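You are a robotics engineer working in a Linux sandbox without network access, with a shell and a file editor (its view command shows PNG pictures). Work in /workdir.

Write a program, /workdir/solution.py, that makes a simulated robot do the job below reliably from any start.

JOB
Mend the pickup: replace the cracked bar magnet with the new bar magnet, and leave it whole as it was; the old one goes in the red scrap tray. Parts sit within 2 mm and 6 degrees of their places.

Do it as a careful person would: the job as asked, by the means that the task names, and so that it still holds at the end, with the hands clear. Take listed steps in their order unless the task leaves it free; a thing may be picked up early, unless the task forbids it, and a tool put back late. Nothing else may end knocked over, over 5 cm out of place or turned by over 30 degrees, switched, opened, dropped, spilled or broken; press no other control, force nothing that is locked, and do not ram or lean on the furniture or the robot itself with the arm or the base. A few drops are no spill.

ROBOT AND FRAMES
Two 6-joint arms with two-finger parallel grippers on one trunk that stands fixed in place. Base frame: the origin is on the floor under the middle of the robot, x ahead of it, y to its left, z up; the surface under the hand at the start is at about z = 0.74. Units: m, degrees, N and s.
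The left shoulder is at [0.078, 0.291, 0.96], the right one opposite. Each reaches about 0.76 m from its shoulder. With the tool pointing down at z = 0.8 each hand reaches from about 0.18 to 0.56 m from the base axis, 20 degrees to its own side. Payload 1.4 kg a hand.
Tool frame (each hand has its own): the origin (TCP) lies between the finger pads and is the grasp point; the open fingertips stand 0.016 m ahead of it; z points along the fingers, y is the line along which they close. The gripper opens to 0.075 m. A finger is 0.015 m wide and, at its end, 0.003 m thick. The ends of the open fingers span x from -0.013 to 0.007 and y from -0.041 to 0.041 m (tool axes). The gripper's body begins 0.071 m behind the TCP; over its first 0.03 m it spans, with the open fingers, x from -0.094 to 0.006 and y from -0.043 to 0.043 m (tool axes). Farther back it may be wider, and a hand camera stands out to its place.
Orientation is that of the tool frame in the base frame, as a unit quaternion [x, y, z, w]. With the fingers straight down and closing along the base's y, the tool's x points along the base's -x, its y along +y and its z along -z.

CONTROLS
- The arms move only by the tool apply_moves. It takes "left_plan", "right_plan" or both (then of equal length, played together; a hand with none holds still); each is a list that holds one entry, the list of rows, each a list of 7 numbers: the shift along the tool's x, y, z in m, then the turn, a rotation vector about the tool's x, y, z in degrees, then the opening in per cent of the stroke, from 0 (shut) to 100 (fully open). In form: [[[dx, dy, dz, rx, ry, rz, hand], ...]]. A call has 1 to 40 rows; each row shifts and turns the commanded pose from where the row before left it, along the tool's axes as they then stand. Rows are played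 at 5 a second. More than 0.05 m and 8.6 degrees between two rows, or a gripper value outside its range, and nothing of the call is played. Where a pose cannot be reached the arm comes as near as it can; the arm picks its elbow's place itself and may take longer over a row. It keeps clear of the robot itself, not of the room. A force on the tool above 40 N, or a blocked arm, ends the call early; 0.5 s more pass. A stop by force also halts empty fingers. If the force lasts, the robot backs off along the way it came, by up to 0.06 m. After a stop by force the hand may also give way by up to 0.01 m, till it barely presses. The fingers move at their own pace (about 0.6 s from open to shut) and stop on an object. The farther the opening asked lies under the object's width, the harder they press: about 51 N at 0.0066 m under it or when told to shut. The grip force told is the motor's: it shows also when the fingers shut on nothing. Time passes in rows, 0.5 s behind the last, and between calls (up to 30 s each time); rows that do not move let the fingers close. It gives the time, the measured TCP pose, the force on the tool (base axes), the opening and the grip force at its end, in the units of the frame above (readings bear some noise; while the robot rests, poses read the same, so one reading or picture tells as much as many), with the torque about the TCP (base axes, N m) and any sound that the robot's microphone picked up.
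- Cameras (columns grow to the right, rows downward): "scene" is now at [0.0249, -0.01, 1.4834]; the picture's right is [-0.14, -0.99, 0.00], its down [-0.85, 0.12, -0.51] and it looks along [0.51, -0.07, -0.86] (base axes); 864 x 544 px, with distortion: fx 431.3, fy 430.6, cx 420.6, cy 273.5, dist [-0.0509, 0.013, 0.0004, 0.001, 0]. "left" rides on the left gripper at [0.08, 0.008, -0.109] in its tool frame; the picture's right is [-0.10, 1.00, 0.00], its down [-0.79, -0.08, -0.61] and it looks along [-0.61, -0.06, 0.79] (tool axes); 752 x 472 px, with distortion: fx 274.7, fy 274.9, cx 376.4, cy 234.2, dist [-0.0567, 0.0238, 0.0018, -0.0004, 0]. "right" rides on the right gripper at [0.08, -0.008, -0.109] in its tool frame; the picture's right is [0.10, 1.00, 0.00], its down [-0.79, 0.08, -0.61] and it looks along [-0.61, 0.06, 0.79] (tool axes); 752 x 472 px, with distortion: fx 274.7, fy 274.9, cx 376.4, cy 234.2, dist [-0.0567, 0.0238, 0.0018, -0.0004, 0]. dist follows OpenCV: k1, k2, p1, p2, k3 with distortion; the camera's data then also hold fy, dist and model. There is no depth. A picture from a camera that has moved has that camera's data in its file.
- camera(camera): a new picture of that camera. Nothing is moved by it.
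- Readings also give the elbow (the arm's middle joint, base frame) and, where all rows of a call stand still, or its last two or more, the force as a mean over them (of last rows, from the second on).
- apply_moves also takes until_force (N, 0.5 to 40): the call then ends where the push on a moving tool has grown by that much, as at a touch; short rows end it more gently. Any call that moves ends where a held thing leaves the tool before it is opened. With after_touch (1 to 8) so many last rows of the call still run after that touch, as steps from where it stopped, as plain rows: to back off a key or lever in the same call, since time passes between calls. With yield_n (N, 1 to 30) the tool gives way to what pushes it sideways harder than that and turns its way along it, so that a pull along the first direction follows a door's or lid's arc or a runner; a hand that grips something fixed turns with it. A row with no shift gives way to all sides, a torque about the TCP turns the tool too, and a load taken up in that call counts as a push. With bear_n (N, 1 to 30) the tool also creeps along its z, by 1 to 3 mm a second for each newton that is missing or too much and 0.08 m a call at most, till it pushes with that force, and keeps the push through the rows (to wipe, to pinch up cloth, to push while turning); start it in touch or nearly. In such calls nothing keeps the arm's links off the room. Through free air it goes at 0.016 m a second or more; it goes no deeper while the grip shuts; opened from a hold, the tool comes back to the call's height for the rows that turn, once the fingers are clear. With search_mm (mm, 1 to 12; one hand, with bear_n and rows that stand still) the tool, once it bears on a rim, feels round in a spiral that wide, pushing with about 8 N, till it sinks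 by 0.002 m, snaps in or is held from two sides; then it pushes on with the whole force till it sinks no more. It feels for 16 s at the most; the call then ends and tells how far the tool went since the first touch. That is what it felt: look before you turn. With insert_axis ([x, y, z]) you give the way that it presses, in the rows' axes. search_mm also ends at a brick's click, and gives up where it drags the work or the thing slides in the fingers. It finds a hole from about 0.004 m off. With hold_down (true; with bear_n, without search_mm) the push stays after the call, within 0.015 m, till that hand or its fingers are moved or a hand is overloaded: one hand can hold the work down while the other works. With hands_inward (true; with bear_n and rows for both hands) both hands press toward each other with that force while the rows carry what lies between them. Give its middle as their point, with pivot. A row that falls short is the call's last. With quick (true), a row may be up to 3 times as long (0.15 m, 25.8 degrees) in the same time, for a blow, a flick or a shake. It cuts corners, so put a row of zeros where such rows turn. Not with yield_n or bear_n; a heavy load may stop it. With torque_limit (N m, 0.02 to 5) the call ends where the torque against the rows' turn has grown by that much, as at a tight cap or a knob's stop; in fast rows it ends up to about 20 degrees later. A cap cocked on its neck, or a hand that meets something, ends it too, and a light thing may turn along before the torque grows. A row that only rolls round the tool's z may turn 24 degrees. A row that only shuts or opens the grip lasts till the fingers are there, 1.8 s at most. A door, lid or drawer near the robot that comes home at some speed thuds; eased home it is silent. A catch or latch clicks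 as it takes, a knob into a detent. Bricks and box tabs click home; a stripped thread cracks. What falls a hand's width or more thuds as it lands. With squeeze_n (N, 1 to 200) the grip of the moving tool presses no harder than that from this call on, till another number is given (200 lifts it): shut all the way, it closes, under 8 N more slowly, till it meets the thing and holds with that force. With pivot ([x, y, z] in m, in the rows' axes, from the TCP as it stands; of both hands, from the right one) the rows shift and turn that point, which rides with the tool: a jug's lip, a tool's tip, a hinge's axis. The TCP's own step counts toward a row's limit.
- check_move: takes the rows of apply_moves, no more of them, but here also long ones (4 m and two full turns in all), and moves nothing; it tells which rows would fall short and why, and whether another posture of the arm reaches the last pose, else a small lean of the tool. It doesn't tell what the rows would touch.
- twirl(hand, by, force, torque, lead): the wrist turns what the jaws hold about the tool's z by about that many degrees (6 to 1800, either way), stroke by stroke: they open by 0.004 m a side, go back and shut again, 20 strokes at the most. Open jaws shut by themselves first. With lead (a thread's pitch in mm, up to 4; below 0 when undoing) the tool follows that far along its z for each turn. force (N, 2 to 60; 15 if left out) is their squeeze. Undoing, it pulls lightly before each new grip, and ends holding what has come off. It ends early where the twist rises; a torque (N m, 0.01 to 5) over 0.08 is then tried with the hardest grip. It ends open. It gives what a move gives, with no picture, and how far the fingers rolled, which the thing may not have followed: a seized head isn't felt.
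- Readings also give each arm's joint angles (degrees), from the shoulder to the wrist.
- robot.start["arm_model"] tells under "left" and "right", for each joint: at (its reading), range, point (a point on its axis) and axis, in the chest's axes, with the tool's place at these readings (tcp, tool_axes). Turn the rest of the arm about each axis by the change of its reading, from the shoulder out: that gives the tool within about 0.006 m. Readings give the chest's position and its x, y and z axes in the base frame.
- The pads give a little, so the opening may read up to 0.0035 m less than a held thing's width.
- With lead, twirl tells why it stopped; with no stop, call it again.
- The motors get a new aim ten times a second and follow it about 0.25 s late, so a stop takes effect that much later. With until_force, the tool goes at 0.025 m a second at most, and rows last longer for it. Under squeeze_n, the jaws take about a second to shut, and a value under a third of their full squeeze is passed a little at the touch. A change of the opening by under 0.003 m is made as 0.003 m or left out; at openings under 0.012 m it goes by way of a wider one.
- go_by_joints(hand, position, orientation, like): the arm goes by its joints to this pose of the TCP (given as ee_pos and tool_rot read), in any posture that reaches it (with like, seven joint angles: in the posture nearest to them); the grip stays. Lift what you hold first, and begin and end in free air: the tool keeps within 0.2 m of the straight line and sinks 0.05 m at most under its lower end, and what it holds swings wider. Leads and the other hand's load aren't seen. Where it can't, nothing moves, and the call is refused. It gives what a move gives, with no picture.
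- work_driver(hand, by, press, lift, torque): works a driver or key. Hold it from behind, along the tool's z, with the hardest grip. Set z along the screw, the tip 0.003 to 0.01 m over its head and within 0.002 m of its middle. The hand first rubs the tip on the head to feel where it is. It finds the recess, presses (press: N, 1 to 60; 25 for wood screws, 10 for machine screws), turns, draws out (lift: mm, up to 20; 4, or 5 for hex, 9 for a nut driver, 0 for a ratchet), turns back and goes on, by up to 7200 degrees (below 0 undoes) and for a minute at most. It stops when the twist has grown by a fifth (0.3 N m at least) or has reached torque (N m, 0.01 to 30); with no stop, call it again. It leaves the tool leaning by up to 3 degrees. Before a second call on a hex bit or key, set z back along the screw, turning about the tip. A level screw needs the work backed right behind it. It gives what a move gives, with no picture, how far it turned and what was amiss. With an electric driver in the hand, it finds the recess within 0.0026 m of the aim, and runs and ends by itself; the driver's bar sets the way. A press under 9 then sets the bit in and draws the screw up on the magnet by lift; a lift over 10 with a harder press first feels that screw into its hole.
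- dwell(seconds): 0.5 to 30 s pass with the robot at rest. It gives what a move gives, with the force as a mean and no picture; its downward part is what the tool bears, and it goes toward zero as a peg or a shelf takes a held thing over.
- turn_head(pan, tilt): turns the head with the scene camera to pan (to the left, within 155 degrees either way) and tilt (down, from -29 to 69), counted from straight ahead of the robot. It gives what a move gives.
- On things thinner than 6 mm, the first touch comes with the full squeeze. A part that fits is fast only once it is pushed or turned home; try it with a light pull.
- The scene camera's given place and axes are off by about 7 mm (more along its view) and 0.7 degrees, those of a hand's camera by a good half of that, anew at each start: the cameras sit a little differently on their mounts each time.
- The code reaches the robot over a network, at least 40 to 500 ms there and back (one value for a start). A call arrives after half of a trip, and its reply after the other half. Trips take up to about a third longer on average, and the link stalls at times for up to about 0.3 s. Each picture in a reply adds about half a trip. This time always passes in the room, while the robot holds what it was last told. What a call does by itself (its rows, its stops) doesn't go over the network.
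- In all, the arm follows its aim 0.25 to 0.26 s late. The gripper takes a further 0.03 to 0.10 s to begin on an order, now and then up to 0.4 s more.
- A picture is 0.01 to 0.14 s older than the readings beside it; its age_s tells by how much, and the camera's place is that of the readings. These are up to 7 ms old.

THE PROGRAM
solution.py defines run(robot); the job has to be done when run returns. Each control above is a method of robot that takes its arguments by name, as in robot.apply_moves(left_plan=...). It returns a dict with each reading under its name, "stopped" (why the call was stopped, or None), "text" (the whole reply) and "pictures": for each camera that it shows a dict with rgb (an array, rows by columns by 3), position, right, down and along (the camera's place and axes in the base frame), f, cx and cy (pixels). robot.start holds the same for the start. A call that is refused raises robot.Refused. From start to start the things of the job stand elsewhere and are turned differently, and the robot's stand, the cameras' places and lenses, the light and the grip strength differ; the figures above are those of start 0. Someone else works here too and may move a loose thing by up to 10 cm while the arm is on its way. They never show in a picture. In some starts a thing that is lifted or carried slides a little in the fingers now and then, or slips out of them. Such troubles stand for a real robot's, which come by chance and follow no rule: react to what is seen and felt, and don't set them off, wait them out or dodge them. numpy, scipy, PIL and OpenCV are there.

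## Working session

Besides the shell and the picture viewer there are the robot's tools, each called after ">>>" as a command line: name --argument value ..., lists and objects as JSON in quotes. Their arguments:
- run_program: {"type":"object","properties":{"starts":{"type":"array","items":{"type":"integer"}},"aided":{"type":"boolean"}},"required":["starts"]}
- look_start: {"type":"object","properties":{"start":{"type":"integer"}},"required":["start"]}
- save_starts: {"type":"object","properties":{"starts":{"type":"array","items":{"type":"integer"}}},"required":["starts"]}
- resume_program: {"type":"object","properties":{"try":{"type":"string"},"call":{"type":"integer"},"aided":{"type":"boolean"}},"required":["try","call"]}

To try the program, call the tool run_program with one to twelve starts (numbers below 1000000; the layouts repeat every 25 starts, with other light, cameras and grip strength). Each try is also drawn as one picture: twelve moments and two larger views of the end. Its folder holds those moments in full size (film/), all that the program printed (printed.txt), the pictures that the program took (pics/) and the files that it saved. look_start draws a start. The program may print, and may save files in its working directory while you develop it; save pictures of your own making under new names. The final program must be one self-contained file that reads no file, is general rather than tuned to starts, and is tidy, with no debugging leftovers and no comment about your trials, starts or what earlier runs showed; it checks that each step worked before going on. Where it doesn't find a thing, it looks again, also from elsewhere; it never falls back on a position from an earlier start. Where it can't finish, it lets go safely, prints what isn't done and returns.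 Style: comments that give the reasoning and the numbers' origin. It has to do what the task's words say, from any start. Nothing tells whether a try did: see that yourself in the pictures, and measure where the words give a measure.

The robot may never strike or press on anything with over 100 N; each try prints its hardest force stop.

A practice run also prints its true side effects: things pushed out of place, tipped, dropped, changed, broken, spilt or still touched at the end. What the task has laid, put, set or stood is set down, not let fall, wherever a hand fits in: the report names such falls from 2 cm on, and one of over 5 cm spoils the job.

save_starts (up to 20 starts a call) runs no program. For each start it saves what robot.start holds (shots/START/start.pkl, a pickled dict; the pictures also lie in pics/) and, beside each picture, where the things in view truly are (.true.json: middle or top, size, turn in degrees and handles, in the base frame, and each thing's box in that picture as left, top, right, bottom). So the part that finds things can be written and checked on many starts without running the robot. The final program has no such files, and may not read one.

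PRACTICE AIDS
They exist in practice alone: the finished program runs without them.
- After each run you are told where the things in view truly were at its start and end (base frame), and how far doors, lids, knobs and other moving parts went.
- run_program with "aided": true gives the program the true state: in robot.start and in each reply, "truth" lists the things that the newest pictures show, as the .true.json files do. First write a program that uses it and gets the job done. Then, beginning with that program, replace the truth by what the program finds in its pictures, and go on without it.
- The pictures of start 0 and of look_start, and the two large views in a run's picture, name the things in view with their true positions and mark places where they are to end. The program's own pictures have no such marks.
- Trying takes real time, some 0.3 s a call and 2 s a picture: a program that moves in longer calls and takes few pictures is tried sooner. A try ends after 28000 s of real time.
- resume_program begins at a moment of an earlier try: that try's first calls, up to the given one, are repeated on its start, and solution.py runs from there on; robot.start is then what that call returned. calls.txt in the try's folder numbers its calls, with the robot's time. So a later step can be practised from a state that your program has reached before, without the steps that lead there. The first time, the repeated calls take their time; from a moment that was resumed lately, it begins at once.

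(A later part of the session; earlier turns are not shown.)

```bash
cd /workdir; cat src/e_survey.py src/f_bench.py
```

```text
# ---------------------------------------------------------------- things on the table, by their colours

class Survey:
    """A picture, sorted by colour and searched for things that lie on the table."""

    CELL = 2 * MM
    ORIGIN = np.array([0.05, -0.6])  # the map covers all that the arms can reach
    SIZE = (450, 650)
    CELLS = np.indices(SIZE).reshape(2, -1).T * CELL + ORIGIN

    def __init__(self, picture):
        self.picture = picture
        red, green, blue = cv2.split(cv2.GaussianBlur(picture.rgb, (0, 0), 0.7) + 4)
        warmth, yellow, light = np.log(2 * red / (green + blue)), np.log(green / blue), red + green + blue
        # The teal table top fills most of the space before the robot; other colours are taken against it.
        grid = np.mgrid[0.3:0.65:0.01, -0.3:0.4:0.01, TABLE:1].reshape(3, -1).T
        ahead = self.pixels(np.eye(4), grid[picture.shows(np.eye(4), grid)])
        warmth = warmth - np.percentile(warmth[ahead], 25)
        yellow = yellow - np.median(yellow[ahead][warmth[ahead] < 0.1])
        self.light = light = light / np.median(light[ahead][warmth[ahead] < 0.1])
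        # In warmth, grey then lies at 0.3 to 0.45, cream at 0.5 to 0.6 and the board's wood at 0.8.
        self.bare = (warmth < 0.15) & (light > 0.3) & (light < 1.7)
        top = cv2.convexHull(cv2.findNonZero(self.largest(self.bare).astype(np.uint8)))
        self.other = self.filled(top) & ~self.bare
        self.red = self.other & (warmth > 0.55) & (green < 1.3 * blue)
        self.dull = self.other & ~self.red
        self.cream = self.dull & (yellow > 0.17) & (warmth < 0.69)
        self.dark = self.dull & (yellow < 0.17) & (light < 0.85)
        self.grey = self.dull & (yellow < 0.17) & (light < 1.15)
        self.tint = warmth + yellow  # under 0.36 for the new magnet, over 0.48 for the rusty one
        self.unclaimed = np.ones(light.shape, bool)
        for shape, pose, _ in picture.in_front:
            self.claim(shape, pose)

    @staticmethod
    def largest(mask):
        mask = cv2.morphologyEx(mask.astype(np.uint8), cv2.MORPH_OPEN, np.ones((5, 5)))
        _, labels, stats, _ = cv2.connectedComponentsWithStats(mask, connectivity=4)
        return labels == 1 + stats[1:, cv2.CC_STAT_AREA].argmax()

    def pixels(self, pose, points):
        """The rows and columns at which these points show."""
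        return tuple(np.clip(self.picture.project(pose, points).round(), 0, self.picture.size - 1).astype(int).T[::-1])

    def filled(self, outline, grow=0):
        inside = cv2.fillConvexPoly(np.zeros(self.light.shape, np.uint8), outline, 1)
        return cv2.dilate(inside, np.ones((2 * grow + 1,) * 2)) > 0

    def silhouette(self, corners, pose, grow=0):
        return self.filled(cv2.convexHull(self.picture.project(pose, corners).round().astype(np.int32)), grow)

    def colour(self, name):
        return {"cover": self.cream, "bobbin": self.dark}.get(name, self.grey)

    def claim(self, shape, pose):
        for low, high, _ in shape.pieces:
            self.unclaimed &= ~self.silhouette(np.r_[low, high], pose, 1)

    def along(self, values, pose, shape):
        """The values along the middle line of a part's top."""
        return values[self.pixels(pose, np.linspace((-0.022, 0, shape.size[2]), (0.022, 0, shape.size[2]), 60))]

    def from_above(self, mask, height=0.0):
        """A mask of the picture as a map (rows along x, columns along y) at a height over the table."""
        pixels = self.picture.project(np.eye(4), np.c_[self.CELLS, np.full(len(self.CELLS), TABLE + height)])
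        return cv2.remap(mask.astype(np.float32), pixels.reshape(*self.SIZE, 2).astype(np.float32), None,
                         cv2.INTER_LINEAR)

    def patches(self, mask, half_x, half_y, height, count, near=None):
        """The poses at which an oblong of this size is best filled by the mask, with little of it round about."""
        filled, empty = self.from_above(mask & self.unclaimed, height), self.from_above(~mask, height)
        reach = int((np.hypot(half_x, half_y) + 0.02) / self.CELL)
        x, y = np.mgrid[-reach:reach + 1, -reach:reach + 1] * self.CELL
        best, yaws = np.zeros(self.SIZE), np.zeros(self.SIZE)
        for yaw in np.arange(-180, 0, 6) * DEG:
            out = np.maximum(np.abs(x * np.cos(yaw) + y * np.sin(yaw)) - half_x,
                             np.abs(y * np.cos(yaw) - x * np.sin(yaw)) - half_y)
            inside, around = out < 0, (out > 0.004) & (out < 0.014)
            score = (cv2.filter2D(filled, -1, inside / inside.sum())
                     * (0.2 + 0.8 * cv2.filter2D(empty, -1, around / around.sum())))
            yaws[score > best] = yaw
            best = np.maximum(best, score)
        if near is not None:
            best *= (norm(self.CELLS - near, axis=1) < 0.12).reshape(self.SIZE)
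        found = []
        while len(found) < count and best.max() > 0.25:
            cell = np.unravel_index(best.argmax(), self.SIZE)
            found.append((flat(*(self.ORIGIN + np.multiply(cell, self.CELL)), yaws[cell]), best.max()))
            cv2.circle(best, (int(cell[1]), int(cell[0])), int(half_x / self.CELL), 0, -1)
        return found

    def find(self, shape, mask, least=0.55):
        """The pose of an upright thing of this shape and colour, or None; its pixels then count as taken."""
        half_x, half_y, height = shape.size
        doubt = spread(8, 6, 0.5, 0.2, 0.2, 4)
        if shape is LEAFLET:  # only the strip along its front foot lies near the table
            half_y, height, doubt = 0.02, 0, spread(12, 12, 5, 0.4, 0.4, 2)
        best, best_merit = None, 0
        for pose, fill in self.patches(mask, half_x, half_y, min(height, 0.03) / 2, 3):
            if pose[:2, 1] @ pose[:2, 3] < 0:  # y is to point away from the robot
                pose = turned(pose, 2)
            pose, match = self.picture.locate(shape, pose, doubt, 30)
            if match > least and match * fill > best_merit:
                best, best_merit = levelled(pose), match * fill
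        if best is not None:
            self.claim(shape, best)
        return best

    def overlap(self, shape, pose, mask):
        """The shares of the shape's silhouette, and of a band round it, that the mask covers."""
        inside, near, far = (self.silhouette(shape.corners, pose, grow) & self.unclaimed for grow in (0, 2, 7))
        return [mask[area].sum() / (1 + area.sum()) for area in (inside, far & ~near)]

    def fallen(self, name, mask, near):
        """Guesses at a part that has fallen: which way up it lies, its pose, whether level, and how well it fits."""
        leaning = [(0, 0), (30, 0), (-30, 0), (0, 25), (0, -25)]
        starts = [(UPRIGHT, 0, tilt) for tilt in leaning] + [(ON_SIDE, quarters, (0, 0)) for quarters in (0, 2)]
        if name == "cover":  # the others have the same outline upside down
            starts += [(UPSIDE_DOWN, 0, tilt) for tilt in leaning]
        for spot, _ in self.patches(mask, *PARTS[name][UPRIGHT].size[:2], 0.015, 3, near):
            for way, quarters, tilt in starts:
                shape, level = PARTS[name][way], not any(tilt)
                pose = turned(spot, quarters) @ frame((0, 0, 0 if level else 0.015), np.r_[tilt, 0] * DEG)
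                doubt = spread(9, 9, 1.5, 1, 1, 7) if level else spread(9, 9, 9, 12, 12, 7)
                pose, match = self.picture.locate(shape, self.picture.locate(shape, pose, doubt, 25)[0], doubt / 2.5, 15)
                inside, around = self.overlap(shape, pose, mask)
                yield way, levelled(pose) if level else pose, level, match * inside * (1 - around / 2)


# ---------------------------------------------------------------- what is where, and how to get at it

STEEP = 70 * DEG  # a part that is being turned over is stood on its end at this angle
TIPPED = 50 * DEG  # one on its side is tipped so far; the cover, the tallest, falls over from 38 degrees on


class Grasp:
    """One way to hold a part, or to press on its top: with which arm, and the tool's pose in the part's frame."""

    def __init__(self, arm, shape, quarters, lean, offset, on_top):
        self.arm, self.shape, self.lean, self.offset, self.by_ends = arm, shape, lean, offset, quarters % 2 == 1
        # The fingertips go 13 mm down the part's sides, which for the magnet and the bobbin is all the way.
        self.tips = shape.size[2] if on_top else max(0.7 * MM, shape.size[2] - 13 * MM)
        # A fingertip's lowest corner lies 16 mm ahead of the TCP and 6.4 mm toward the camera.
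        height = self.tips + 16 * MM * np.cos(lean) + 6.4 * MM * np.sin(lean)
        self.pose = turned(frame((offset, 0, 0)), quarters) @ tool_pose((-10 * MM * np.sin(lean), 0, height), 0, lean)
        self.looks = HELD_COVER if shape is COVER else shape
        self.width = 2 * shape.size[0 if self.by_ends else 1]
        # Round the magnet the fingers open only so far that their tips stay over the 30 mm baseplate.
        self.opening = 0 if on_top else self.width + (9 if shape is MAGNET else 14) * MM
        # Flat pads leave a part free only to slide along them and to turn about their common axis.
        self.free = np.array((0, 1, 1, 1, 0, 0) if self.by_ends else (1, 0, 1, 0, 1, 0))
        self.slide = np.where(self.free, spread(*[1.5] * 6), spread(0.25, 0.25, 0.25, 0.4, 0.4, 0.4))
        hand = whole_hand(self.opening).points[::4]
        self.outline = apply(self.pose, hand)
        self.floor = TABLE + np.where(hand[:, 2] > -0.02, -5, 8) * MM  # only the fingertips may meet the table


@cache
def grasps(arm, shape, on_top=False):
    """An arm's grasps: in the middle, toward either end, and by the ends if the fingers open that far."""
    aside = 0.55 * shape.size[0]
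    ways = [(0, 0)] + [(0, aside), (0, -aside)] * (not on_top) + [(1, 0)] * int(on_top or shape.size[0] < 0.03)
    return [Grasp(arm, shape, quarters + half, lean * DEG, offset, on_top)
            for quarters, offset in ways for half in (0, 2) for lean in range(10, 46, 5)]


class Bench:
    """The places of all things, and plans to move a part among them."""

    def __init__(self, arms):
        self.arms = arms
        self.place = {"body": np.eye(4)}
        self.way = dict.fromkeys(PARTS, UPRIGHT)
        self.seated = [CRACKED, "bobbin", "cover"]  # the parts in the pickup, from the bottom up
        self.room = None  # a map of how far the bare table reaches round each spot

    def shape(self, name):
        return pickup(*self.seated) if name == "pickup" else THINGS.get(name) or PARTS[name][self.way[name]]

    def seat(self, name):
        return raised(self.place["pickup"], SEATS[name])

    def loose(self):
        return [name for name in PARTS if name in self.place and name not in self.seated]

    def askew(self, name):
        """Whether a loose part lies on anything but the table."""
        return name not in self.seated and not np.allclose(self.place[name][2], (0, 0, 1, TABLE))

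    def over(self, name, pose):
        return bool((np.abs((inv(self.place[name]) @ pose)[:2, 3]) < self.shape(name).size[:2]).all())

    def gap(self, points, *names):
        """The least distance of these points from all things but the named; seated parts count with the pickup."""
        return min(self.shape(name).distance(apply(inv(pose), points)) for name, pose in self.place.items()
                   if name not in names and name not in self.seated)

    def in_seat(self, name, pose):
        return norm((pose - self.seat(name))[:3, 3]) < MM

    def effort(self, name, grasp, pose):
        """How awkward it is to take or leave the part at this pose; infinite if it cannot be done."""
        tool, outline, nested = pose @ grasp.pose, apply(pose, grasp.outline), self.in_seat(name, pose)
        if (outline[:, 2] < grasp.floor).any() or (nested and (grasp.by_ends or grasp.offset)):
            return np.inf
        angles = grasp.arm.reach(tool)
        if angles is None:
            return np.inf
        spare = np.abs(grasp.arm.limits - angles[:, None]).min()
        motor = apply(tool @ grasp.arm.motor(angles), MOTOR.points[::4])
        gap = min(self.gap(outline[grasp.outline[:, 2] > 4 * MM], name, "pickup" if nested else name),
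                  # The wrist also has to get there from above, and its place is known half as well.
                  self.gap(np.r_[motor, motor + (0, 0, 0.05)], name) / 2)
        # The hand's seen pose may yet differ by some degrees and millimetres from the planned one.
        if spare < 8 or angles[2] < 33 or gap < 3 * MM:
            return np.inf
        # An elbow that is bent by less than 55 degrees moves the hand unevenly.
        lean = grasp.lean / DEG
        return (max(lean / 10, lean / 3 - 7) + max(0, 55 - angles[2]) / 4 + max(0, 20 - spare) / 4
                + max(0, 0.02 - gap) / (3 * MM) + 3 * bool(grasp.by_ends or grasp.offset))

    def options(self, name, poses, among=None, on_top=False):
        """For each grasp that serves at one of these poses: the least effort, and that pose; easiest first."""
        found = {}
        for grasp in [g for arm in self.arms for g in grasps(arm, self.shape(name), on_top)] if among is None else among:
            effort, pose = min(((self.effort(name, grasp, pose), pose) for pose in poses),
                               key=lambda option: option[0], default=(np.inf, None))
            if effort < np.inf:
                found[grasp] = effort, pose
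        return dict(sorted(found.items(), key=lambda item: item[1][0]))

    def rim(self, name):
        """Points round a part, 3 mm up."""
        half_x, half_y, _ = self.shape(name).size / MM
        rim = ring(half_x, half_y, 3, half_y)
        return np.vstack([rim + share * (np.roll(rim, 1, 0) - rim) for share in (0, 0.25, 0.5, 0.75)])

    def room_at(self, points):
        return self.room[tuple(((points[:, :2] - Survey.ORIGIN) / Survey.CELL).astype(int).T)].min()

    def free_spots(self, name, near, yaw, apart=10):
        """Poses on the table that leave room for the fingers round the part, the nearest first.

        They lie so many cells of the map apart."""
        rim = self.rim(name)
        cells = np.argwhere(self.room[::apart, ::apart] > 0.045) * apart * Survey.CELL + Survey.ORIGIN
        for x, y in cells[norm(cells - near, axis=1).argsort()]:
            points = apply(flat(x, y, yaw), rim)
            if self.room_at(points) > 0.03 and self.gap(points, name) > (0.028 if name in (NEW, CRACKED) else 0.035):
                yield flat(x, y, yaw)

    def middle_spots(self, name, count):
        """Free spots where both arms reach well, at all headings."""
        return [spot for yaw in np.arange(8) * np.pi / 4
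                for spot in islice(self.free_spots(name, np.array([0.38, 0.0]), yaw, 15), count)]

    def goals(self, name, target, takes):
        """The poses at which a part may be left in the "pickup", in the "tray" or on the "table"."""
        half_x, half_y, height = self.shape(name).size
        if target == "pickup":  # only the magnet is the same either way round
            return [turned(self.seat(name), quarters) for quarters in ((0, 2) if name == NEW else (0,))]
        if target == "tray":
            return [turned(raised(self.place["tray"], 4 * MM), eighths / 2) for eighths in range(8)]
        if target == "upright":  # tilted about an edge, so that the part comes down on its underside at the spot
            if self.way[name] == ON_SIDE:
                tilt = frame((0, -height / 2, 0), (-TIPPED, 0, 0)) @ frame((0, -half_y, 0))
            else:
                tilt = frame((half_x, 0, 0), (0, STEEP - np.pi, 0)) @ frame((half_x, 0, -height))
            return [turned(spot @ tilt, quarters) for spot in self.middle_spots(name, 5)
                    for quarters in ((0,) if self.way[name] == ON_SIDE else (0, 2))]
        # Toward the arm's own side, so that the middle stays free for passing things between the hands.
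        pose, easiest = self.place[name], list(takes)[:12]
        near = pose[:2, 3] + (-0.08, 0.12 if all(grasp.arm.hand == "left" for grasp in easiest[:1]) else -0.12)
        return list(islice((spot for spot in self.free_spots(name, near, heading(pose))
                            if any(self.effort(name, grasp, spot) < 5 + 3 * bool(grasp.offset) for grasp in easiest)), 6))

    def plan(self, name, target, held=None):
        """The grasp and the goal for bringing a part to its target, or None.

        Where no grasp serves well at both ends, the goal is a spot on the table from which one does."""
        takes = {held: (0, None)} if held else self.options(name, [self.place[name]])
        if not takes:
            return None
        leaves = self.options(name, self.goals(name, target, takes), takes if target == "table" else None)
        plans = [(takes[grasp][0] + leaves[grasp][0], grasp, leaves[grasp][1]) for grasp in takes if grasp in leaves]
        if not any(effort < 9 for effort, _, _ in plans):
            takes, leaves = ({grasp: options[grasp][0] for grasp in list(options)[:8]} for options in (takes, leaves))
            for spot in self.middle_spots(name, 12):
                there = self.options(name, [spot], [*takes, *leaves])
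                onward = 0 if target == "table" else min(
                    (leaves[grasp] + there[grasp][0] for grasp in leaves if grasp in there), default=np.inf)
                plans += [(takes[grasp] + there[grasp][0] + onward, grasp, spot)
                          for grasp in takes if grasp in there and onward < np.inf]
        return min(plans, key=lambda plan: plan[0])[1:] if plans else None

    def plan_drag(self, name):
        """How to press on a part that no grasp gets at, and the shift that drags it clear of the other things."""
        pose, rim = self.place[name], self.rim(name)
        presses, plans = list(self.options(name, [pose], on_top=True).items())[:6], []
        for eighths in np.arange(16) / 2:
            way = turned(self.place["pickup"], eighths / 2)[:3, 0]
            shifts = [frame(way * length) for length in np.arange(0, 0.1, 0.005)]
            gaps = [self.gap(apply(shift @ levelled(pose), rim), name) for shift in shifts]
            for k, shift in enumerate(shifts):
                if gaps[k] < min(gaps[0], 2 * MM) - MM:
                    break
                if k > 4 and k % 2 and self.room_at((shift @ pose)[None, :3, 3]) > 0.01:
                    plans += [(effort + self.effort(name, press, shift @ pose) + k / 4 - min(gaps[k], 0.03) / (2 * MM),
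                               press, shift) for press, (effort, _) in presses]
        effort, *plan = min(plans, key=lambda plan: plan[0], default=[np.inf])
        if effort == np.inf:
            raise Trouble(f"neither hand can get at the {name}")
        return plan

    def route(self, arm, goal, outline, *names):
        """The ways up, across and down to the goal, as low as the things in between allow.

        The way across may bow toward the robot, to keep the wrist off the sill."""
        best, widest = None, 2 * MM
        for height in np.arange(0.02, 0.2, 0.01):
            start, end = (raised(pose, max(0, TABLE + height - apply(pose, outline)[:, 2].min()))
                          for pose in (arm.pose, goal))
            up, last = arm.line(arm.pose, start, arm.angles), arm.reach(end)
            down = None if up is None or last is None else arm.line(end, goal, last)
            if down is None:
                continue
            straight = np.linspace(up[-1], last, 4 + int(np.abs(last - up[-1]).max() / 2))
            bow = np.sin(np.linspace(0, np.pi, len(straight)))[:, None] * (0, -5, 8, -3, 0, 0)
            for across in (straight, straight + bow):
                swept = np.vstack([apply(arm.corrected(arm.forward(angles)[0]),
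                                         np.r_[outline, apply(arm.motor(angles), MOTOR.points[::4])])
                                   for angles in across])
                gap = min(swept[:, 2].min() - TABLE, self.gap(swept[swept[:, 2] < TABLE + 0.3], *names))
                if gap > widest:
                    best, widest = [way for way in (up, across, down) if len(way) > 1], gap + 0.5 * MM
                if gap > 0.015:  # on its way the arm strays by up to about a centimetre
                    return best
        if best is None:
            raise Trouble(f"there is no clear way for the {arm.hand} hand")
        return best
```

```bash
cd /workdir; cat src/g_job.py
```

```text
# ---------------------------------------------------------------- the job

SQUEEZE = 20  # N: holds the cover against its snap, and is gentle on the winding and the cracked magnet
FAR = spread(10, 10, 8, 2.5, 2.5, 3)  # how far a thing may be from where a hand expects it after a long move
NEAR = spread(2.5, 2.5, 2.5, 1, 1, 1)  # and after a short one


class Job:
    def __init__(self, robot):
        self.robot = robot
        self.arms = [Arm(robot, "left"), Arm(robot, "right")]
        self.bench = Bench(self.arms)
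        self.held = None  # the name of the part in a hand, its grasp, and its pose in the tool frame
        self.sighted = set()  # which arm has seen which thing from close by
        self.unsure = {}  # the parts that may lie in any way, each with the pose at which it was last known
        self.snapped = False  # whether the cover was heard to snap on

    # ------------------------------------------------------------ getting about

    @staticmethod
    def aside(arm):
        """Where an arm is out of the head's view of the table, and out of the other arm's way."""
        return tool_pose((0.21, 0.33 if arm.hand == "left" else -0.33, 1.0), 0, 10 * DEG)

    def withdraw(self, but=None):
        for arm in self.arms:
            if arm is not but and norm((self.aside(arm) - arm.pose)[:3, 3]) > 0.05:
                self.travel(arm, self.aside(arm))

    def travel(self, arm, goal):
        outline, names = whole_hand(round(arm.opening, 3)).points[::4], []
        if self.held:
            name, grasp, hold = self.held
            outline, names = np.r_[outline, apply(hold, grasp.shape.points[::2])], [name]
        for way in self.bench.route(arm, goal, outline, *names):
            arm.follow(way)

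    def landmark(self, pose, within):
        """The pickup or the tray, if it stands so near to this pose."""
        distance, name = min((norm((self.bench.place[name] - pose)[:2, 3]), name) for name in ("pickup", "tray"))
        return name if distance < within else None

    def approach(self, arm, goal):
        """Travel; on a first visit to the pickup or the tray, stop short and learn how the hand stands there."""
        self.withdraw(but=arm)
        mark = self.landmark(goal, 0.05)
        if mark and (arm.hand, mark) not in self.sighted:
            self.travel(arm, frame(0.2 * (self.aside(arm) - goal)[:3, 3]) @ goal)
            self.sight(arm, self.see_held(arm) if self.held else arm.look(), mark, 1.5 * FAR)
        self.travel(arm, goal)

    @staticmethod
    def back_off(arm, distance):
        """Draw the hand up along its pads, so that they pass by what lies between them."""
        way = np.array([0, 0, 1.0]) - arm.pose[2, 1] * arm.pose[:3, 1]
        arm.move(frame(distance * way / norm(way)) @ arm.pose)

    # ------------------------------------------------------------ looking from the head

    def head_views(self):
        """Surveys of the table: straight on, and then from other angles for as long as they are asked for."""
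        for pan, tilt in [(3, 56), (15, 50), (-12, 62)]:
            self.robot.turn_head(pan=pan, tilt=tilt)
            picture = Picture(self.robot.camera(camera="scene")["pictures"]["scene"])
            for arm in self.arms:
                picture.in_front += [(whole_hand(0.1), arm.pose, 0), (MOTOR, arm.pose @ arm.motor(arm.angles), 0)]
            yield Survey(picture)

    def find_all(self, view):
        """The poses of the things that the head sees on the table."""
        bench, found = self.bench, {}
        if "pickup" in bench.place:  # its board is screwed to the table
            view.claim(bench.shape("pickup"), bench.place["pickup"])
        else:
            found["pickup"] = view.find(bench.shape("pickup"), view.dull)
        found["leaflet"], found["tray"] = view.find(LEAFLET, view.other), view.find(TRAY_OUTLINE, view.red)
        # Parts that are believed to be in the pickup are sought too, but it takes a good match to overrule that.
        for name in "cover", "bobbin":
            least = 0.3 if name in self.unsure else 0.72 if name in bench.seated else 0.55
            found[name] = view.find(PARTS[name][UPRIGHT], view.colour(name), least)
        found["rest"] = view.find(REST, view.cream)
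        magnets = sorted(((np.median(view.along(view.tint, pose, MAGNET)), pose) for _ in range(2)
                          if (pose := view.find(MAGNET, view.grey, 0.75)) is not None), key=lambda magnet: magnet[0])
        rusty = 0.42 + 0.08 * ((NEW not in bench.seated) - (CRACKED in bench.loose()))
        names = [NEW, CRACKED] if len(magnets) == 2 else [CRACKED if tint > rusty else NEW for tint, _ in magnets]
        found.update(zip(names, (pose for _, pose in magnets)))
        return {name: pose for name, pose in found.items() if pose is not None}

    def survey(self):
        """Bring the places of all things up to date; a part that cannot be seen is left to a hand's camera."""
        bench = self.bench
        missing = {"pickup", "leaflet", "tray", "rest", NEW} - set(bench.place) | {"tray", *bench.loose()}
        for view in self.head_views():
            for name, pose in self.find_all(view).items():
                old = bench.place.get(name, pose)
                bench.place[name] = turned(pose, 2 * (pose[:2, 0] @ old[:2, 0] < 0 and name != "leaflet"))
                missing.discard(name)
                if name in bench.seated:
                    bench.seated.remove(name)
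                    self.unsure[name] = pose
                elif name in PARTS and (bench.way[name] != UPRIGHT or old[2, 3] != TABLE):
                    self.unsure.setdefault(name, old)
            bare = cv2.morphologyEx(view.from_above(view.bare), cv2.MORPH_CLOSE, np.ones((4, 4))) > 0.5
            bench.room = cv2.distanceTransform(np.pad(bare, 1).astype(np.uint8), cv2.DIST_L2, 5)[1:-1, 1:-1] * view.CELL
            if missing <= set(self.unsure):
                break
        if never_seen := {"pickup", "tray", NEW} & missing - set(bench.place):
            raise Trouble("the head's camera does not find the " + ", ".join(never_seen))
        for name in missing & set(PARTS):
            self.unsure.setdefault(name, bench.place[name])
        for name in bench.seated:
            bench.place[name] = bench.seat(name)
        if "sill" not in bench.place:
            bench.place["sill"] = view.picture.locate(SILL, bench.place["pickup"], spread(6, 6, 2, 0.3, 0.3, 1), 15)[0]

    # ------------------------------------------------------------ looking from a hand

    def sight(self, arm, picture, name, doubt):
        """Find a thing in a hand's picture, and learn from it how the hand truly stands."""
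        shape, expected = self.bench.shape(name), self.bench.place[name]
        if shape.size[1] < 8 * MM:  # too narrow to tell the hand's tilt
            doubt = doubt * (1, 1, 1, 0.05, 0.05, 1)
        pose, match = picture.locate(shape, expected, doubt, 100 if doubt[0] > 5 * MM else 10)
        if match < 0.62:  # right fits mostly reach this; wrong ones stay under it
            pose, match = max((pose, match), picture.locate(shape, expected, 2 * doubt, 200), key=lambda f: f[1])
        if match < 0.48:
            raise Trouble(f"the {arm.hand} hand does not see the {name} where it was")
        # The pickup is fixed, and the tray is taken to be unless it is farther off than a hand can be.
        if name != "pickup" and (name != "tray" or norm((pose - expected)[:2, 3]) > 0.03):
            place = levelled(pose) @ inv(levelled(expected)) @ expected
            self.bench.place[name] = np.vstack([place[:2], expected[2:]])
        arm.learn_pose(self.bench.place[name] @ inv(pose) @ arm.pose)
        picture.move(arm.pose @ arm.mount)
        self.sighted.add((arm.hand, name))

    def see_held(self, arm, close=False):
        """A picture from the hand that holds a part, from which the part's place in the fingers is kept up.

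        Close over the pickup, which mirrors and hides the part, only a plain slide is believed."""
        name, grasp, hold = self.held
        picture, pose = arm.look(), arm.pose @ hold
        if abs(arm.opening - grasp.width) > 4.5 * MM:
            raise Trouble(f"the {name} is not in the fingers as it should be")
        match = picture.fit(grasp.looks, pose, pose, 0.02 * NEAR, (1.5,))[1]
        # One picture hardly tells a part's distance, so it is first taken to have sunk and swung by its weight.
        searches = [(np.minimum(2 * grasp.slide, spread(0.25, 0.25, 3, 3, 3, 0.4)), 15, 0.08),
                    (3 * grasp.slide, 45, 0.15)]
        for doubt, guesses, margin in searches[:1 if close else 2]:
            slid, better = picture.locate(grasp.looks, arm.pose @ hold, doubt, guesses)
            if better > max(match + margin, 0.62 if close else 0.45):
                pose, match = slid, better
        self.held = name, grasp, inv(arm.pose) @ pose
        picture.in_front.append((grasp.shape, pose, 1.5 * MM))
        return picture

    def seen_in_seat(self, view, name):
        """How well a hand's view shows this part in its seat, by its edges and its colour."""
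        shape = PARTS[name][UPRIGHT]
        pose, match = view.picture.locate(shape, self.bench.seat(name), spread(0.7, 0.7, 0.7, 0.5, 0.5, 1), 10)
        return match * view.overlap(shape, pose, view.colour(name))[0]

    def make_out(self, picture, name):
        """How well a hand's picture shows a fallen part, which way up that lies, and its pose."""
        bench, view = self.bench, Survey(picture)
        mask = view.colour(name).copy()
        for other in {"rest", *bench.loose()} & set(bench.place) - {name}:
            mask &= ~view.silhouette(bench.shape(other).corners, bench.place[other], 2)
        guesses = [(self.seen_in_seat(view, name), UPRIGHT, bench.seat(name))]
        for way, pose, level, fit in view.fallen(name, mask, bench.place[name][:2, 3]):
            # Each half of it must rest on something, and to lie askew it must lean on something.
            points = PARTS[name][way].points
            halves = [apply(pose, points[points[:, axis] * side > 0]) for axis in (0, 1) for side in ENDS]
            rest = [min(half[:, 2].min() - TABLE, bench.gap(half, name)) for half in halves]
            if not level and bench.gap(apply(pose, points), name) > 5 * MM:
                continue
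            if name == "bobbin" and way == UPRIGHT and np.ptp(view.along(view.light, pose, BOBBIN)) < 0.35:
                way = UPSIDE_DOWN  # its bright pole screws do not show
            guesses.append((fit + 0.1 * level - np.mean(np.square(rest)) / 0.012 ** 2, way, pose))
        return max(guesses, key=lambda guess: guess[0])

    def inspect(self, name):
        """Look from close by, and from more sides if need be, how a part has come to lie."""
        bench, guesses = self.bench, []
        bench.way[name] = UPRIGHT
        for quarters in 1, 0:  # seen across its width, it shows best which way up it is
            for rough in bench.place[name], self.unsure[name]:
                above = turned(levelled(rough, TABLE + 0.09), quarters)
                views = list(bench.options(name, [above]))
                if not views or any(merit > 0.6 for merit, _, _ in guesses):
                    continue
                arm, bench.place[name] = views[0].arm, rough
                self.approach(arm, above @ views[0].pose)
                arm.set_opening(0.075)
                picture = arm.look()
                if mark := self.landmark(above, 0.13):
                    self.sight(arm, picture, mark, FAR)
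                guesses.append(self.make_out(picture, name))
        merit, way, pose = max(guesses, key=lambda guess: guess[0], default=(0, None, None))
        if merit < 0.3:
            raise Trouble(f"the {name} cannot be found")
        bench.way[name], bench.place[name] = way, pose
        del self.unsure[name]
        if bench.in_seat(name, pose):
            bench.seated.append(name)
        elif name == CRACKED and bench.over("tray", pose) and pose[2, 3] < TABLE + 0.015:
            del bench.place[name]
```

```bash
cd /workdir; cat src_v6/g_job.py
```

```text
# ---------------------------------------------------------------- the job

SQUEEZE = 20  # N: holds the cover against its snap, and is gentle on the winding and the cracked magnet
FAR = spread(10, 10, 8, 2.5, 2.5, 3)  # how far a thing may be from where a hand expects it after a long move
NEAR = spread(2.5, 2.5, 2.5, 1, 1, 1)  # and after a short one


class Job:
    def __init__(self, robot):
        self.robot = robot
        self.arms = [Arm(robot, "left"), Arm(robot, "right")]
        self.bench = Bench(self.arms)
        self.held = None  # the name of the part in a hand, its grasp, and its pose in the tool frame
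        self.sighted = set()  # which arm has seen which thing from close by

    # ------------------------------------------------------------ getting about

    @staticmethod
    def aside(arm):
        """Where an arm is out of the head's view of the table, and out of the other arm's way."""
        return tool_pose((0.21, 0.33 if arm.hand == "left" else -0.33, 1.0), 0, 10 * DEG)

    def withdraw(self, arm):
        if norm((inv(self.aside(arm)) @ arm.pose)[:3, 3]) > 0.05:
            self.travel(arm, self.aside(arm))

    def travel(self, arm, goal):
        outline, names = whole_hand(arm.opening).points[::4], []
        if self.held:
            name, _, hold = self.held
            outline, names = np.r_[outline, apply(hold, SHAPES[name].points[::2])], [name]
        for way in self.bench.route(arm, goal, outline, *names):
            arm.follow(way)

    def approach(self, arm, goal):
        """Travel; on a first visit to the pickup or the tray, stop short and learn how the hand stands there."""
        mark = min(("pickup", "tray"), key=lambda name: norm((self.bench.place[name] - goal)[:2, 3]))
        lookout = frame(0.2 * (self.aside(arm) - goal)[:3, 3]) @ goal
        if (arm.hand, mark) not in self.sighted and norm((self.bench.place[mark] - goal)[:2, 3]) < 0.05:
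            self.travel(arm, lookout)
            self.sight(arm, self.see_held(arm) if self.held else arm.look(), mark, 1.5 * FAR)
        self.travel(arm, goal)

    # ------------------------------------------------------------ looking

    def head_views(self):
        """Surveys of the table: straight on, and then from other angles for as long as they are asked for."""
        for pan, tilt in [(3, 56), (15, 50), (-12, 62)]:
            self.robot.turn_head(pan=pan, tilt=tilt)
            view = Survey(Picture(self.robot.camera(camera="scene")["pictures"]["scene"]))
            for arm in self.arms:
                view.claim(whole_hand(arm.opening + 0.03), arm.pose)
                view.claim(MOTOR, arm.pose @ arm.motor(arm.angles))
            yield view

    def survey(self):
        """Find all things with the head's camera."""
        bench = self.bench
        for view in self.head_views():
            found = {}
            if "pickup" in bench.place:  # its board is screwed to the table
                view.claim(bench.shape("pickup"), bench.place["pickup"])
            else:
                found["pickup"] = view.find(bench.shape("pickup"), view.dull)
            for name, mask in [("leaflet", view.other), ("tray", view.red), ("rest", view.pale),
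                               ("cover", view.pale), ("bobbin", view.dark), (NEW, view.dark), (CRACKED, view.dull)]:
                if name not in bench.seated and not (name == CRACKED and self.scrapped()):
                    found[name] = view.find(TRAY_OUTLINE if name == "tray" else SHAPES[name], mask)
            for name, pose in found.items():
                if pose is not None:
                    if name in bench.place and pose[:2, 0] @ bench.place[name][:2, 0] < 0 and name != "leaflet":
                        pose = pose @ frame(turn=(0, 0, np.pi))
                    bench.place[name] = pose
            bare = cv2.morphologyEx(view.from_above(view.bare), cv2.MORPH_CLOSE, np.ones((4, 4))) > 0.5
            bench.room = cv2.distanceTransform(np.pad(bare, 1).astype(np.uint8), cv2.DIST_L2, 5)[1:-1, 1:-1] * view.CELL
            missing = [name for name, pose in found.items() if pose is None]
            if not missing:
                for name in bench.seated:
                    bench.place[name] = bench.seat(name)
                if "sill" not in bench.place:
                    bench.place["sill"] = view.picture.locate(SILL, bench.place["pickup"],
                                                              spread(6, 6, 2, 0.3, 0.3, 1), 15)[0]
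                return
        raise Trouble("the head's camera does not find the " + ", ".join(missing))

    def scrapped(self):
        return CRACKED in self.bench.place and self.bench.in_tray(self.bench.place[CRACKED])

    def sight(self, arm, picture, name, doubt):
        """Find a thing that lies level in a hand's picture, and learn from it how the hand truly stands."""
        shape, expected = self.bench.shape(name), self.bench.place[name]
        if shape is MAGNET:  # too small to tell the hand's tilt
            doubt = doubt * (1, 1, 1, 0.05, 0.05, 1)
        pose, match = picture.locate(shape, expected, doubt, 100 if doubt[0] > 5 * MM else 10)
        if match < 0.62:  # right fits mostly reach this; wrong ones stay under it
            pose, match = max((pose, match), picture.locate(shape, expected, 2 * doubt, 200), key=lambda f: f[1])
        if match < 0.48:
            raise Trouble(f"the {arm.hand} hand does not see the {name} where it was")
        # The pickup is fixed, and the tray is taken to be unless it is farther off than a hand can be.
        if name != "pickup" and (name != "tray" or norm((pose - expected)[:2, 3]) > 0.03):
            self.bench.place[name] = flat(*pose[:2, 3], heading(pose), expected[2, 3])
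        arm.learn_pose(self.bench.place[name] @ inv(pose) @ arm.pose)
        picture.move(arm.pose @ arm.mount)
        self.sighted.add((arm.hand, name))

    def see_held(self, arm, close=False):
        """A picture from the hand that holds a part, from which the part's place in the fingers is kept up.

        Close over the pickup, which mirrors and hides the part, only a plain slide is believed."""
        name, grasp, hold = self.held
        picture, pose = arm.look(), arm.pose @ hold
        match = picture.fit(grasp.looks, pose, pose, 0.02 * NEAR, (1.5,))[1]
        # One picture hardly tells a part's distance, so it is first taken to have sunk and swung by its weight.
        searches = [(np.minimum(2 * grasp.slide, spread(0.25, 0.25, 3, 3, 3, 0.4)), 15, 0.08),
                    (3 * grasp.slide, 45, 0.15)]
        for doubt, guesses, margin in searches[:1 if close else 2]:
            slid, better = picture.locate(grasp.looks, arm.pose @ hold, doubt, guesses)
            if better > max(match + margin, 0.62 * close):
                pose, match = slid, better
        if (match < 0.4 and not close) or abs(arm.opening - grasp.width) > 4 * MM:
            raise Trouble(f"the {name} is not in the fingers as it should be")
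        self.held = name, grasp, inv(arm.pose) @ pose
        picture.in_front.append((grasp.shape, pose, 1.5 * MM))
        return picture

    # ------------------------------------------------------------ fine work

    @staticmethod
    def steer(arm, look, goal, entry, aside):
        """Line the hand up, to within aside, for passing at the height entry over the pose that look() gives."""
        arm.poise(goal, arm.slanted(raised(goal, entry), 0.024))
        for step in range(14):
            goal = look()
            gate = raised(goal, entry)
            height = arm.pose[2, 3] - gate[2, 3]
            miss = norm((arm.slanted(gate, height) - arm.pose)[:2, 3])
            # A turn about the upright counts by what it does to a part's ends, 30 mm out.
            miss = np.hypot(miss, 0.03 * twist(goal @ inv(arm.pose))[5])
            if MM < height < 0.012 and miss < aside * (1 + step / 12):  # the longer it takes, the less is asked
                return goal
            # Steps that all lead downward keep the joints on one side of their play.
            drop = 9 * MM if miss < 2 * aside else 4 * MM
            arm.nudge(arm.slanted(gate, 0.014 if height < 4 * MM else max(height - drop, min(height, 6 * MM))))
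        raise Trouble(f"the {arm.hand} hand does not settle over its goal")

    def pick(self, name, grasp):
        arm, bench = grasp.arm, self.bench
        mark = "pickup" if name in bench.seated else name

        def look(doubt=NEAR):
            self.sight(arm, arm.look(), mark, doubt)
            return bench.place[name] @ grasp.pose

        clear = grasp.shape.size[2] - Grasp.TIPS[grasp.shape]  # so far up, the fingertips pass over the part
        grounded = grasp.shape is MAGNET or (grasp.shape is BOBBIN and name not in bench.seated)
        arm.set_opening(grasp.opening)
        self.approach(arm, raised(bench.place[name] @ grasp.pose, clear + 0.045))
        goal = self.steer(arm, look, look(FAR), clear - 2 * MM, 1.8 * MM)
        if grounded:
            arm.sink(goal, clear - 2 * MM, 8 * MM)
        else:
            for _ in range(6):
                arm.nudge(raised(goal, -MM))
                goal = look()
                if -4 * MM < arm.pose[2, 3] - goal[2, 3] < 1.2 * MM:
                    break
        arm.set_opening(0, squeeze_n=SQUEEZE)
        arm.relax()
        if abs(arm.opening - grasp.width) > 4 * MM:
            raise Trouble(f"the fingers missed the {name}")
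        if name in bench.seated:
            look()
        # The pads have centred the part; along them it lies as it was last seen.
        offset = twist(grasp.pose @ inv(arm.pose) @ bench.place[name]) * grasp.free
        doubt = grasp.slide * (2, 2, 1, 1, 1, 1)
        if grounded:  # the fingertips tell its height better than a picture would
            offset[2], doubt[2] = 0, 0.1 * MM
        pose = arm.pose @ inv(grasp.pose) @ frame(offset[:3], offset[3:])
        if name in bench.seated:
            bench.seated.remove(name)
        else:
            pose = arm.look().locate(grasp.looks, pose, doubt, 40)[0]
        self.held = name, grasp, inv(arm.pose) @ pose
        # Straight up until the part is over the pins, 44 mm high; from the table, just off it.
        arm.move(raised(arm.pose, max(0.02, TABLE + 0.06 - bench.place[name][2, 3] if mark == "pickup" else 0)))
        self.see_held(arm)

    def let_go(self):
        name, grasp, hold = self.held
        arm = grasp.arm
        arm.relax()
        self.bench.place[name] = arm.pose @ hold
        arm.set_opening(grasp.opening)
        self.held = None

    def lay_down(self, goal):
        """Set the held part down on the table or in the tray."""
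        name, grasp, _ = self.held
        arm, bench = grasp.arm, self.bench
        if bench.in_tray(goal):
            within = inv(bench.place["tray"]) @ goal
            self.approach(arm, raised(goal, 0.045) @ inv(self.held[2]))
            self.sight(arm, self.see_held(arm), "tray", FAR)
            goal = bench.place["tray"] @ within
            arm.move(raised(goal, 0.02) @ inv(self.held[2]))
        else:
            self.travel(arm, raised(goal, 0.02) @ inv(self.held[2]))
            self.see_held(arm)
        tool = goal @ inv(self.held[2])
        arm.poise(tool, raised(tool, 0.01))
        arm.sink(tool, 8 * MM, 0.02)
        self.let_go()
        pose = bench.place[name]
        bench.place[name] = flat(*pose[:2, 3], heading(pose), goal[2, 3])
        arm.move(raised(arm.pose, grasp.shape.size[2] + 0.02))
        self.sight(arm, arm.look(), name, FAR)

    def insert(self, seat):
        """Lower the held part into its seat in the pickup."""
        name, grasp, _ = self.held
        arm, bench = grasp.arm, self.bench

        # How high over its seat a part first meets what guides it: the spacers, the pins, the bobbin.
        entry = {MAGNET: 4.5 * MM, BOBBIN: 8 * MM, COVER: 18.6 * MM}[grasp.shape]
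        # How likely the part fits at each spot round where it seems to; the hold is known least lengthwise.
        spots = np.mgrid[-4:4.1:0.2, -4:4.1:0.2].transpose(1, 2, 0) * MM
        chance = (1 + ((spots / (0.9 * MM, 0.5 * MM)) ** 2).sum(2) / 3) ** -2.5

        def look(doubt=NEAR):
            self.sight(arm, self.see_held(arm, doubt is NEAR), "pickup", doubt)
            spot = spots.reshape(-1, 2)[cv2.GaussianBlur(chance, (0, 0), 3).argmax()]
            return seat @ frame((*spot, 0)) @ inv(self.held[2])

        self.approach(arm, raised(seat, entry + 0.035) @ inv(self.held[2]))
        for _ in range(8):
            arm.sink(self.steer(arm, look, look(FAR), entry, 0.6 * MM), entry, 8 * MM)
            picture = arm.look()
            picture.in_front.append((grasp.shape, arm.pose @ self.held[2], 1.5 * MM))
            self.sight(arm, picture, "pickup", NEAR)
            landed = (inv(seat) @ arm.pose @ self.held[2])[:3, 3]
            self.landed(name, seat)
            if landed[2] < (2 if grasp.shape is MAGNET else 4) * MM:
                break
            chance *= 1 - 0.85 * np.exp(-(norm(spots - landed[:2], axis=2) / (0.8 * MM)) ** 4)
            arm.move(raised(arm.pose, entry + 0.028 - landed[2]))
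        else:
            raise Trouble(f"the {name} does not go into its seat")
        if name == "cover":
            self.press_home(arm)
        self.let_go()
        bench.seated.append(name)
        bench.place[name] = seat
        arm.move(raised(arm.pose, grasp.shape.size[2] + 0.02))
        self.sight(arm, arm.look(), "pickup", NEAR * 2)

    def landed(self, name, seat):
        pass

    def press_home(self, arm):
        """Push the cover down until it is heard to snap on."""
        for force in (14, 18, 22, 27, 32):  # push fits take up to 30 N
            arm.bear(force, squeeze_n=2 * SQUEEZE)
            if "snap" in arm.reply["text"]:
                return arm.bear(1)
        arm.bear(1)
        raise Trouble("the cover does not snap on")

    # ------------------------------------------------------------ the order of work

    def next_step(self):
        """The part to move next and where to, or None when all is done."""
        seated, whole = self.bench.seated, [NEW, "bobbin", "cover"]
        if seated != whole[:len(seated)]:
            return seated[-1], "tray" if seated[-1] == CRACKED else "table"
        if not self.scrapped():
            return CRACKED, "tray"
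        return (whole[len(seated)], "pickup") if seated != whole else None

    def begin(self):
        """Take the arms aside, survey the table, and learn from the first pictures how the hands stand."""
        pictures = [Picture(self.robot.start["pictures"][arm.hand], arm.pose @ arm.mount) for arm in self.arms]
        starts = [arm.reading for arm in self.arms]
        for arm in self.arms:
            arm.follow([arm.reach(self.aside(arm))])
        self.survey()
        for arm, picture, start in zip(self.arms, pictures, starts):
            picture.in_front = [(fingers(arm.opening), start, 2 * MM)]
            pose, match = picture.locate(PICKUP[3], self.bench.place["pickup"], spread(20, 20, 20, 3.5, 3.5, 3.5), 120)
            if match > 0.6:
                arm.learn_pose(self.bench.place["pickup"] @ inv(pose) @ start, start)

    def transfer(self, name, target):
        grasp, goal = self.bench.plan(name, target)
        for arm in self.arms:
            if arm is not grasp.arm:
                self.withdraw(arm)
        self.pick(name, grasp)
        if self.bench.over_pickup(goal):
            self.insert(goal)
        else:
            self.lay_down(goal)

    def recover(self):
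        if self.held:
            name, grasp, _ = self.held
            grasp.arm.play([grasp.arm.aim] * 4)
            if abs(grasp.arm.opening - grasp.width) < 4 * MM:
                self.lay_down(self.bench.plan(name, "table", grasp)[1])
            self.held = None
        for arm in self.arms:
            if arm.pose[2, 3] < TABLE + 0.1:
                arm.move(raised(arm.pose, TABLE + 0.12 - arm.pose[2, 3]))
            self.withdraw(arm)
        self.survey()

    def work(self):
        prepare = self.begin
        for _ in range(6):
            try:
                prepare()
                while step := self.next_step():
                    self.transfer(*step)
                for arm in self.arms:
                    self.withdraw(arm)
                return
            except (Trouble, self.robot.Refused):
                prepare = self.recover


def run(robot):
    Job(robot).work()
```

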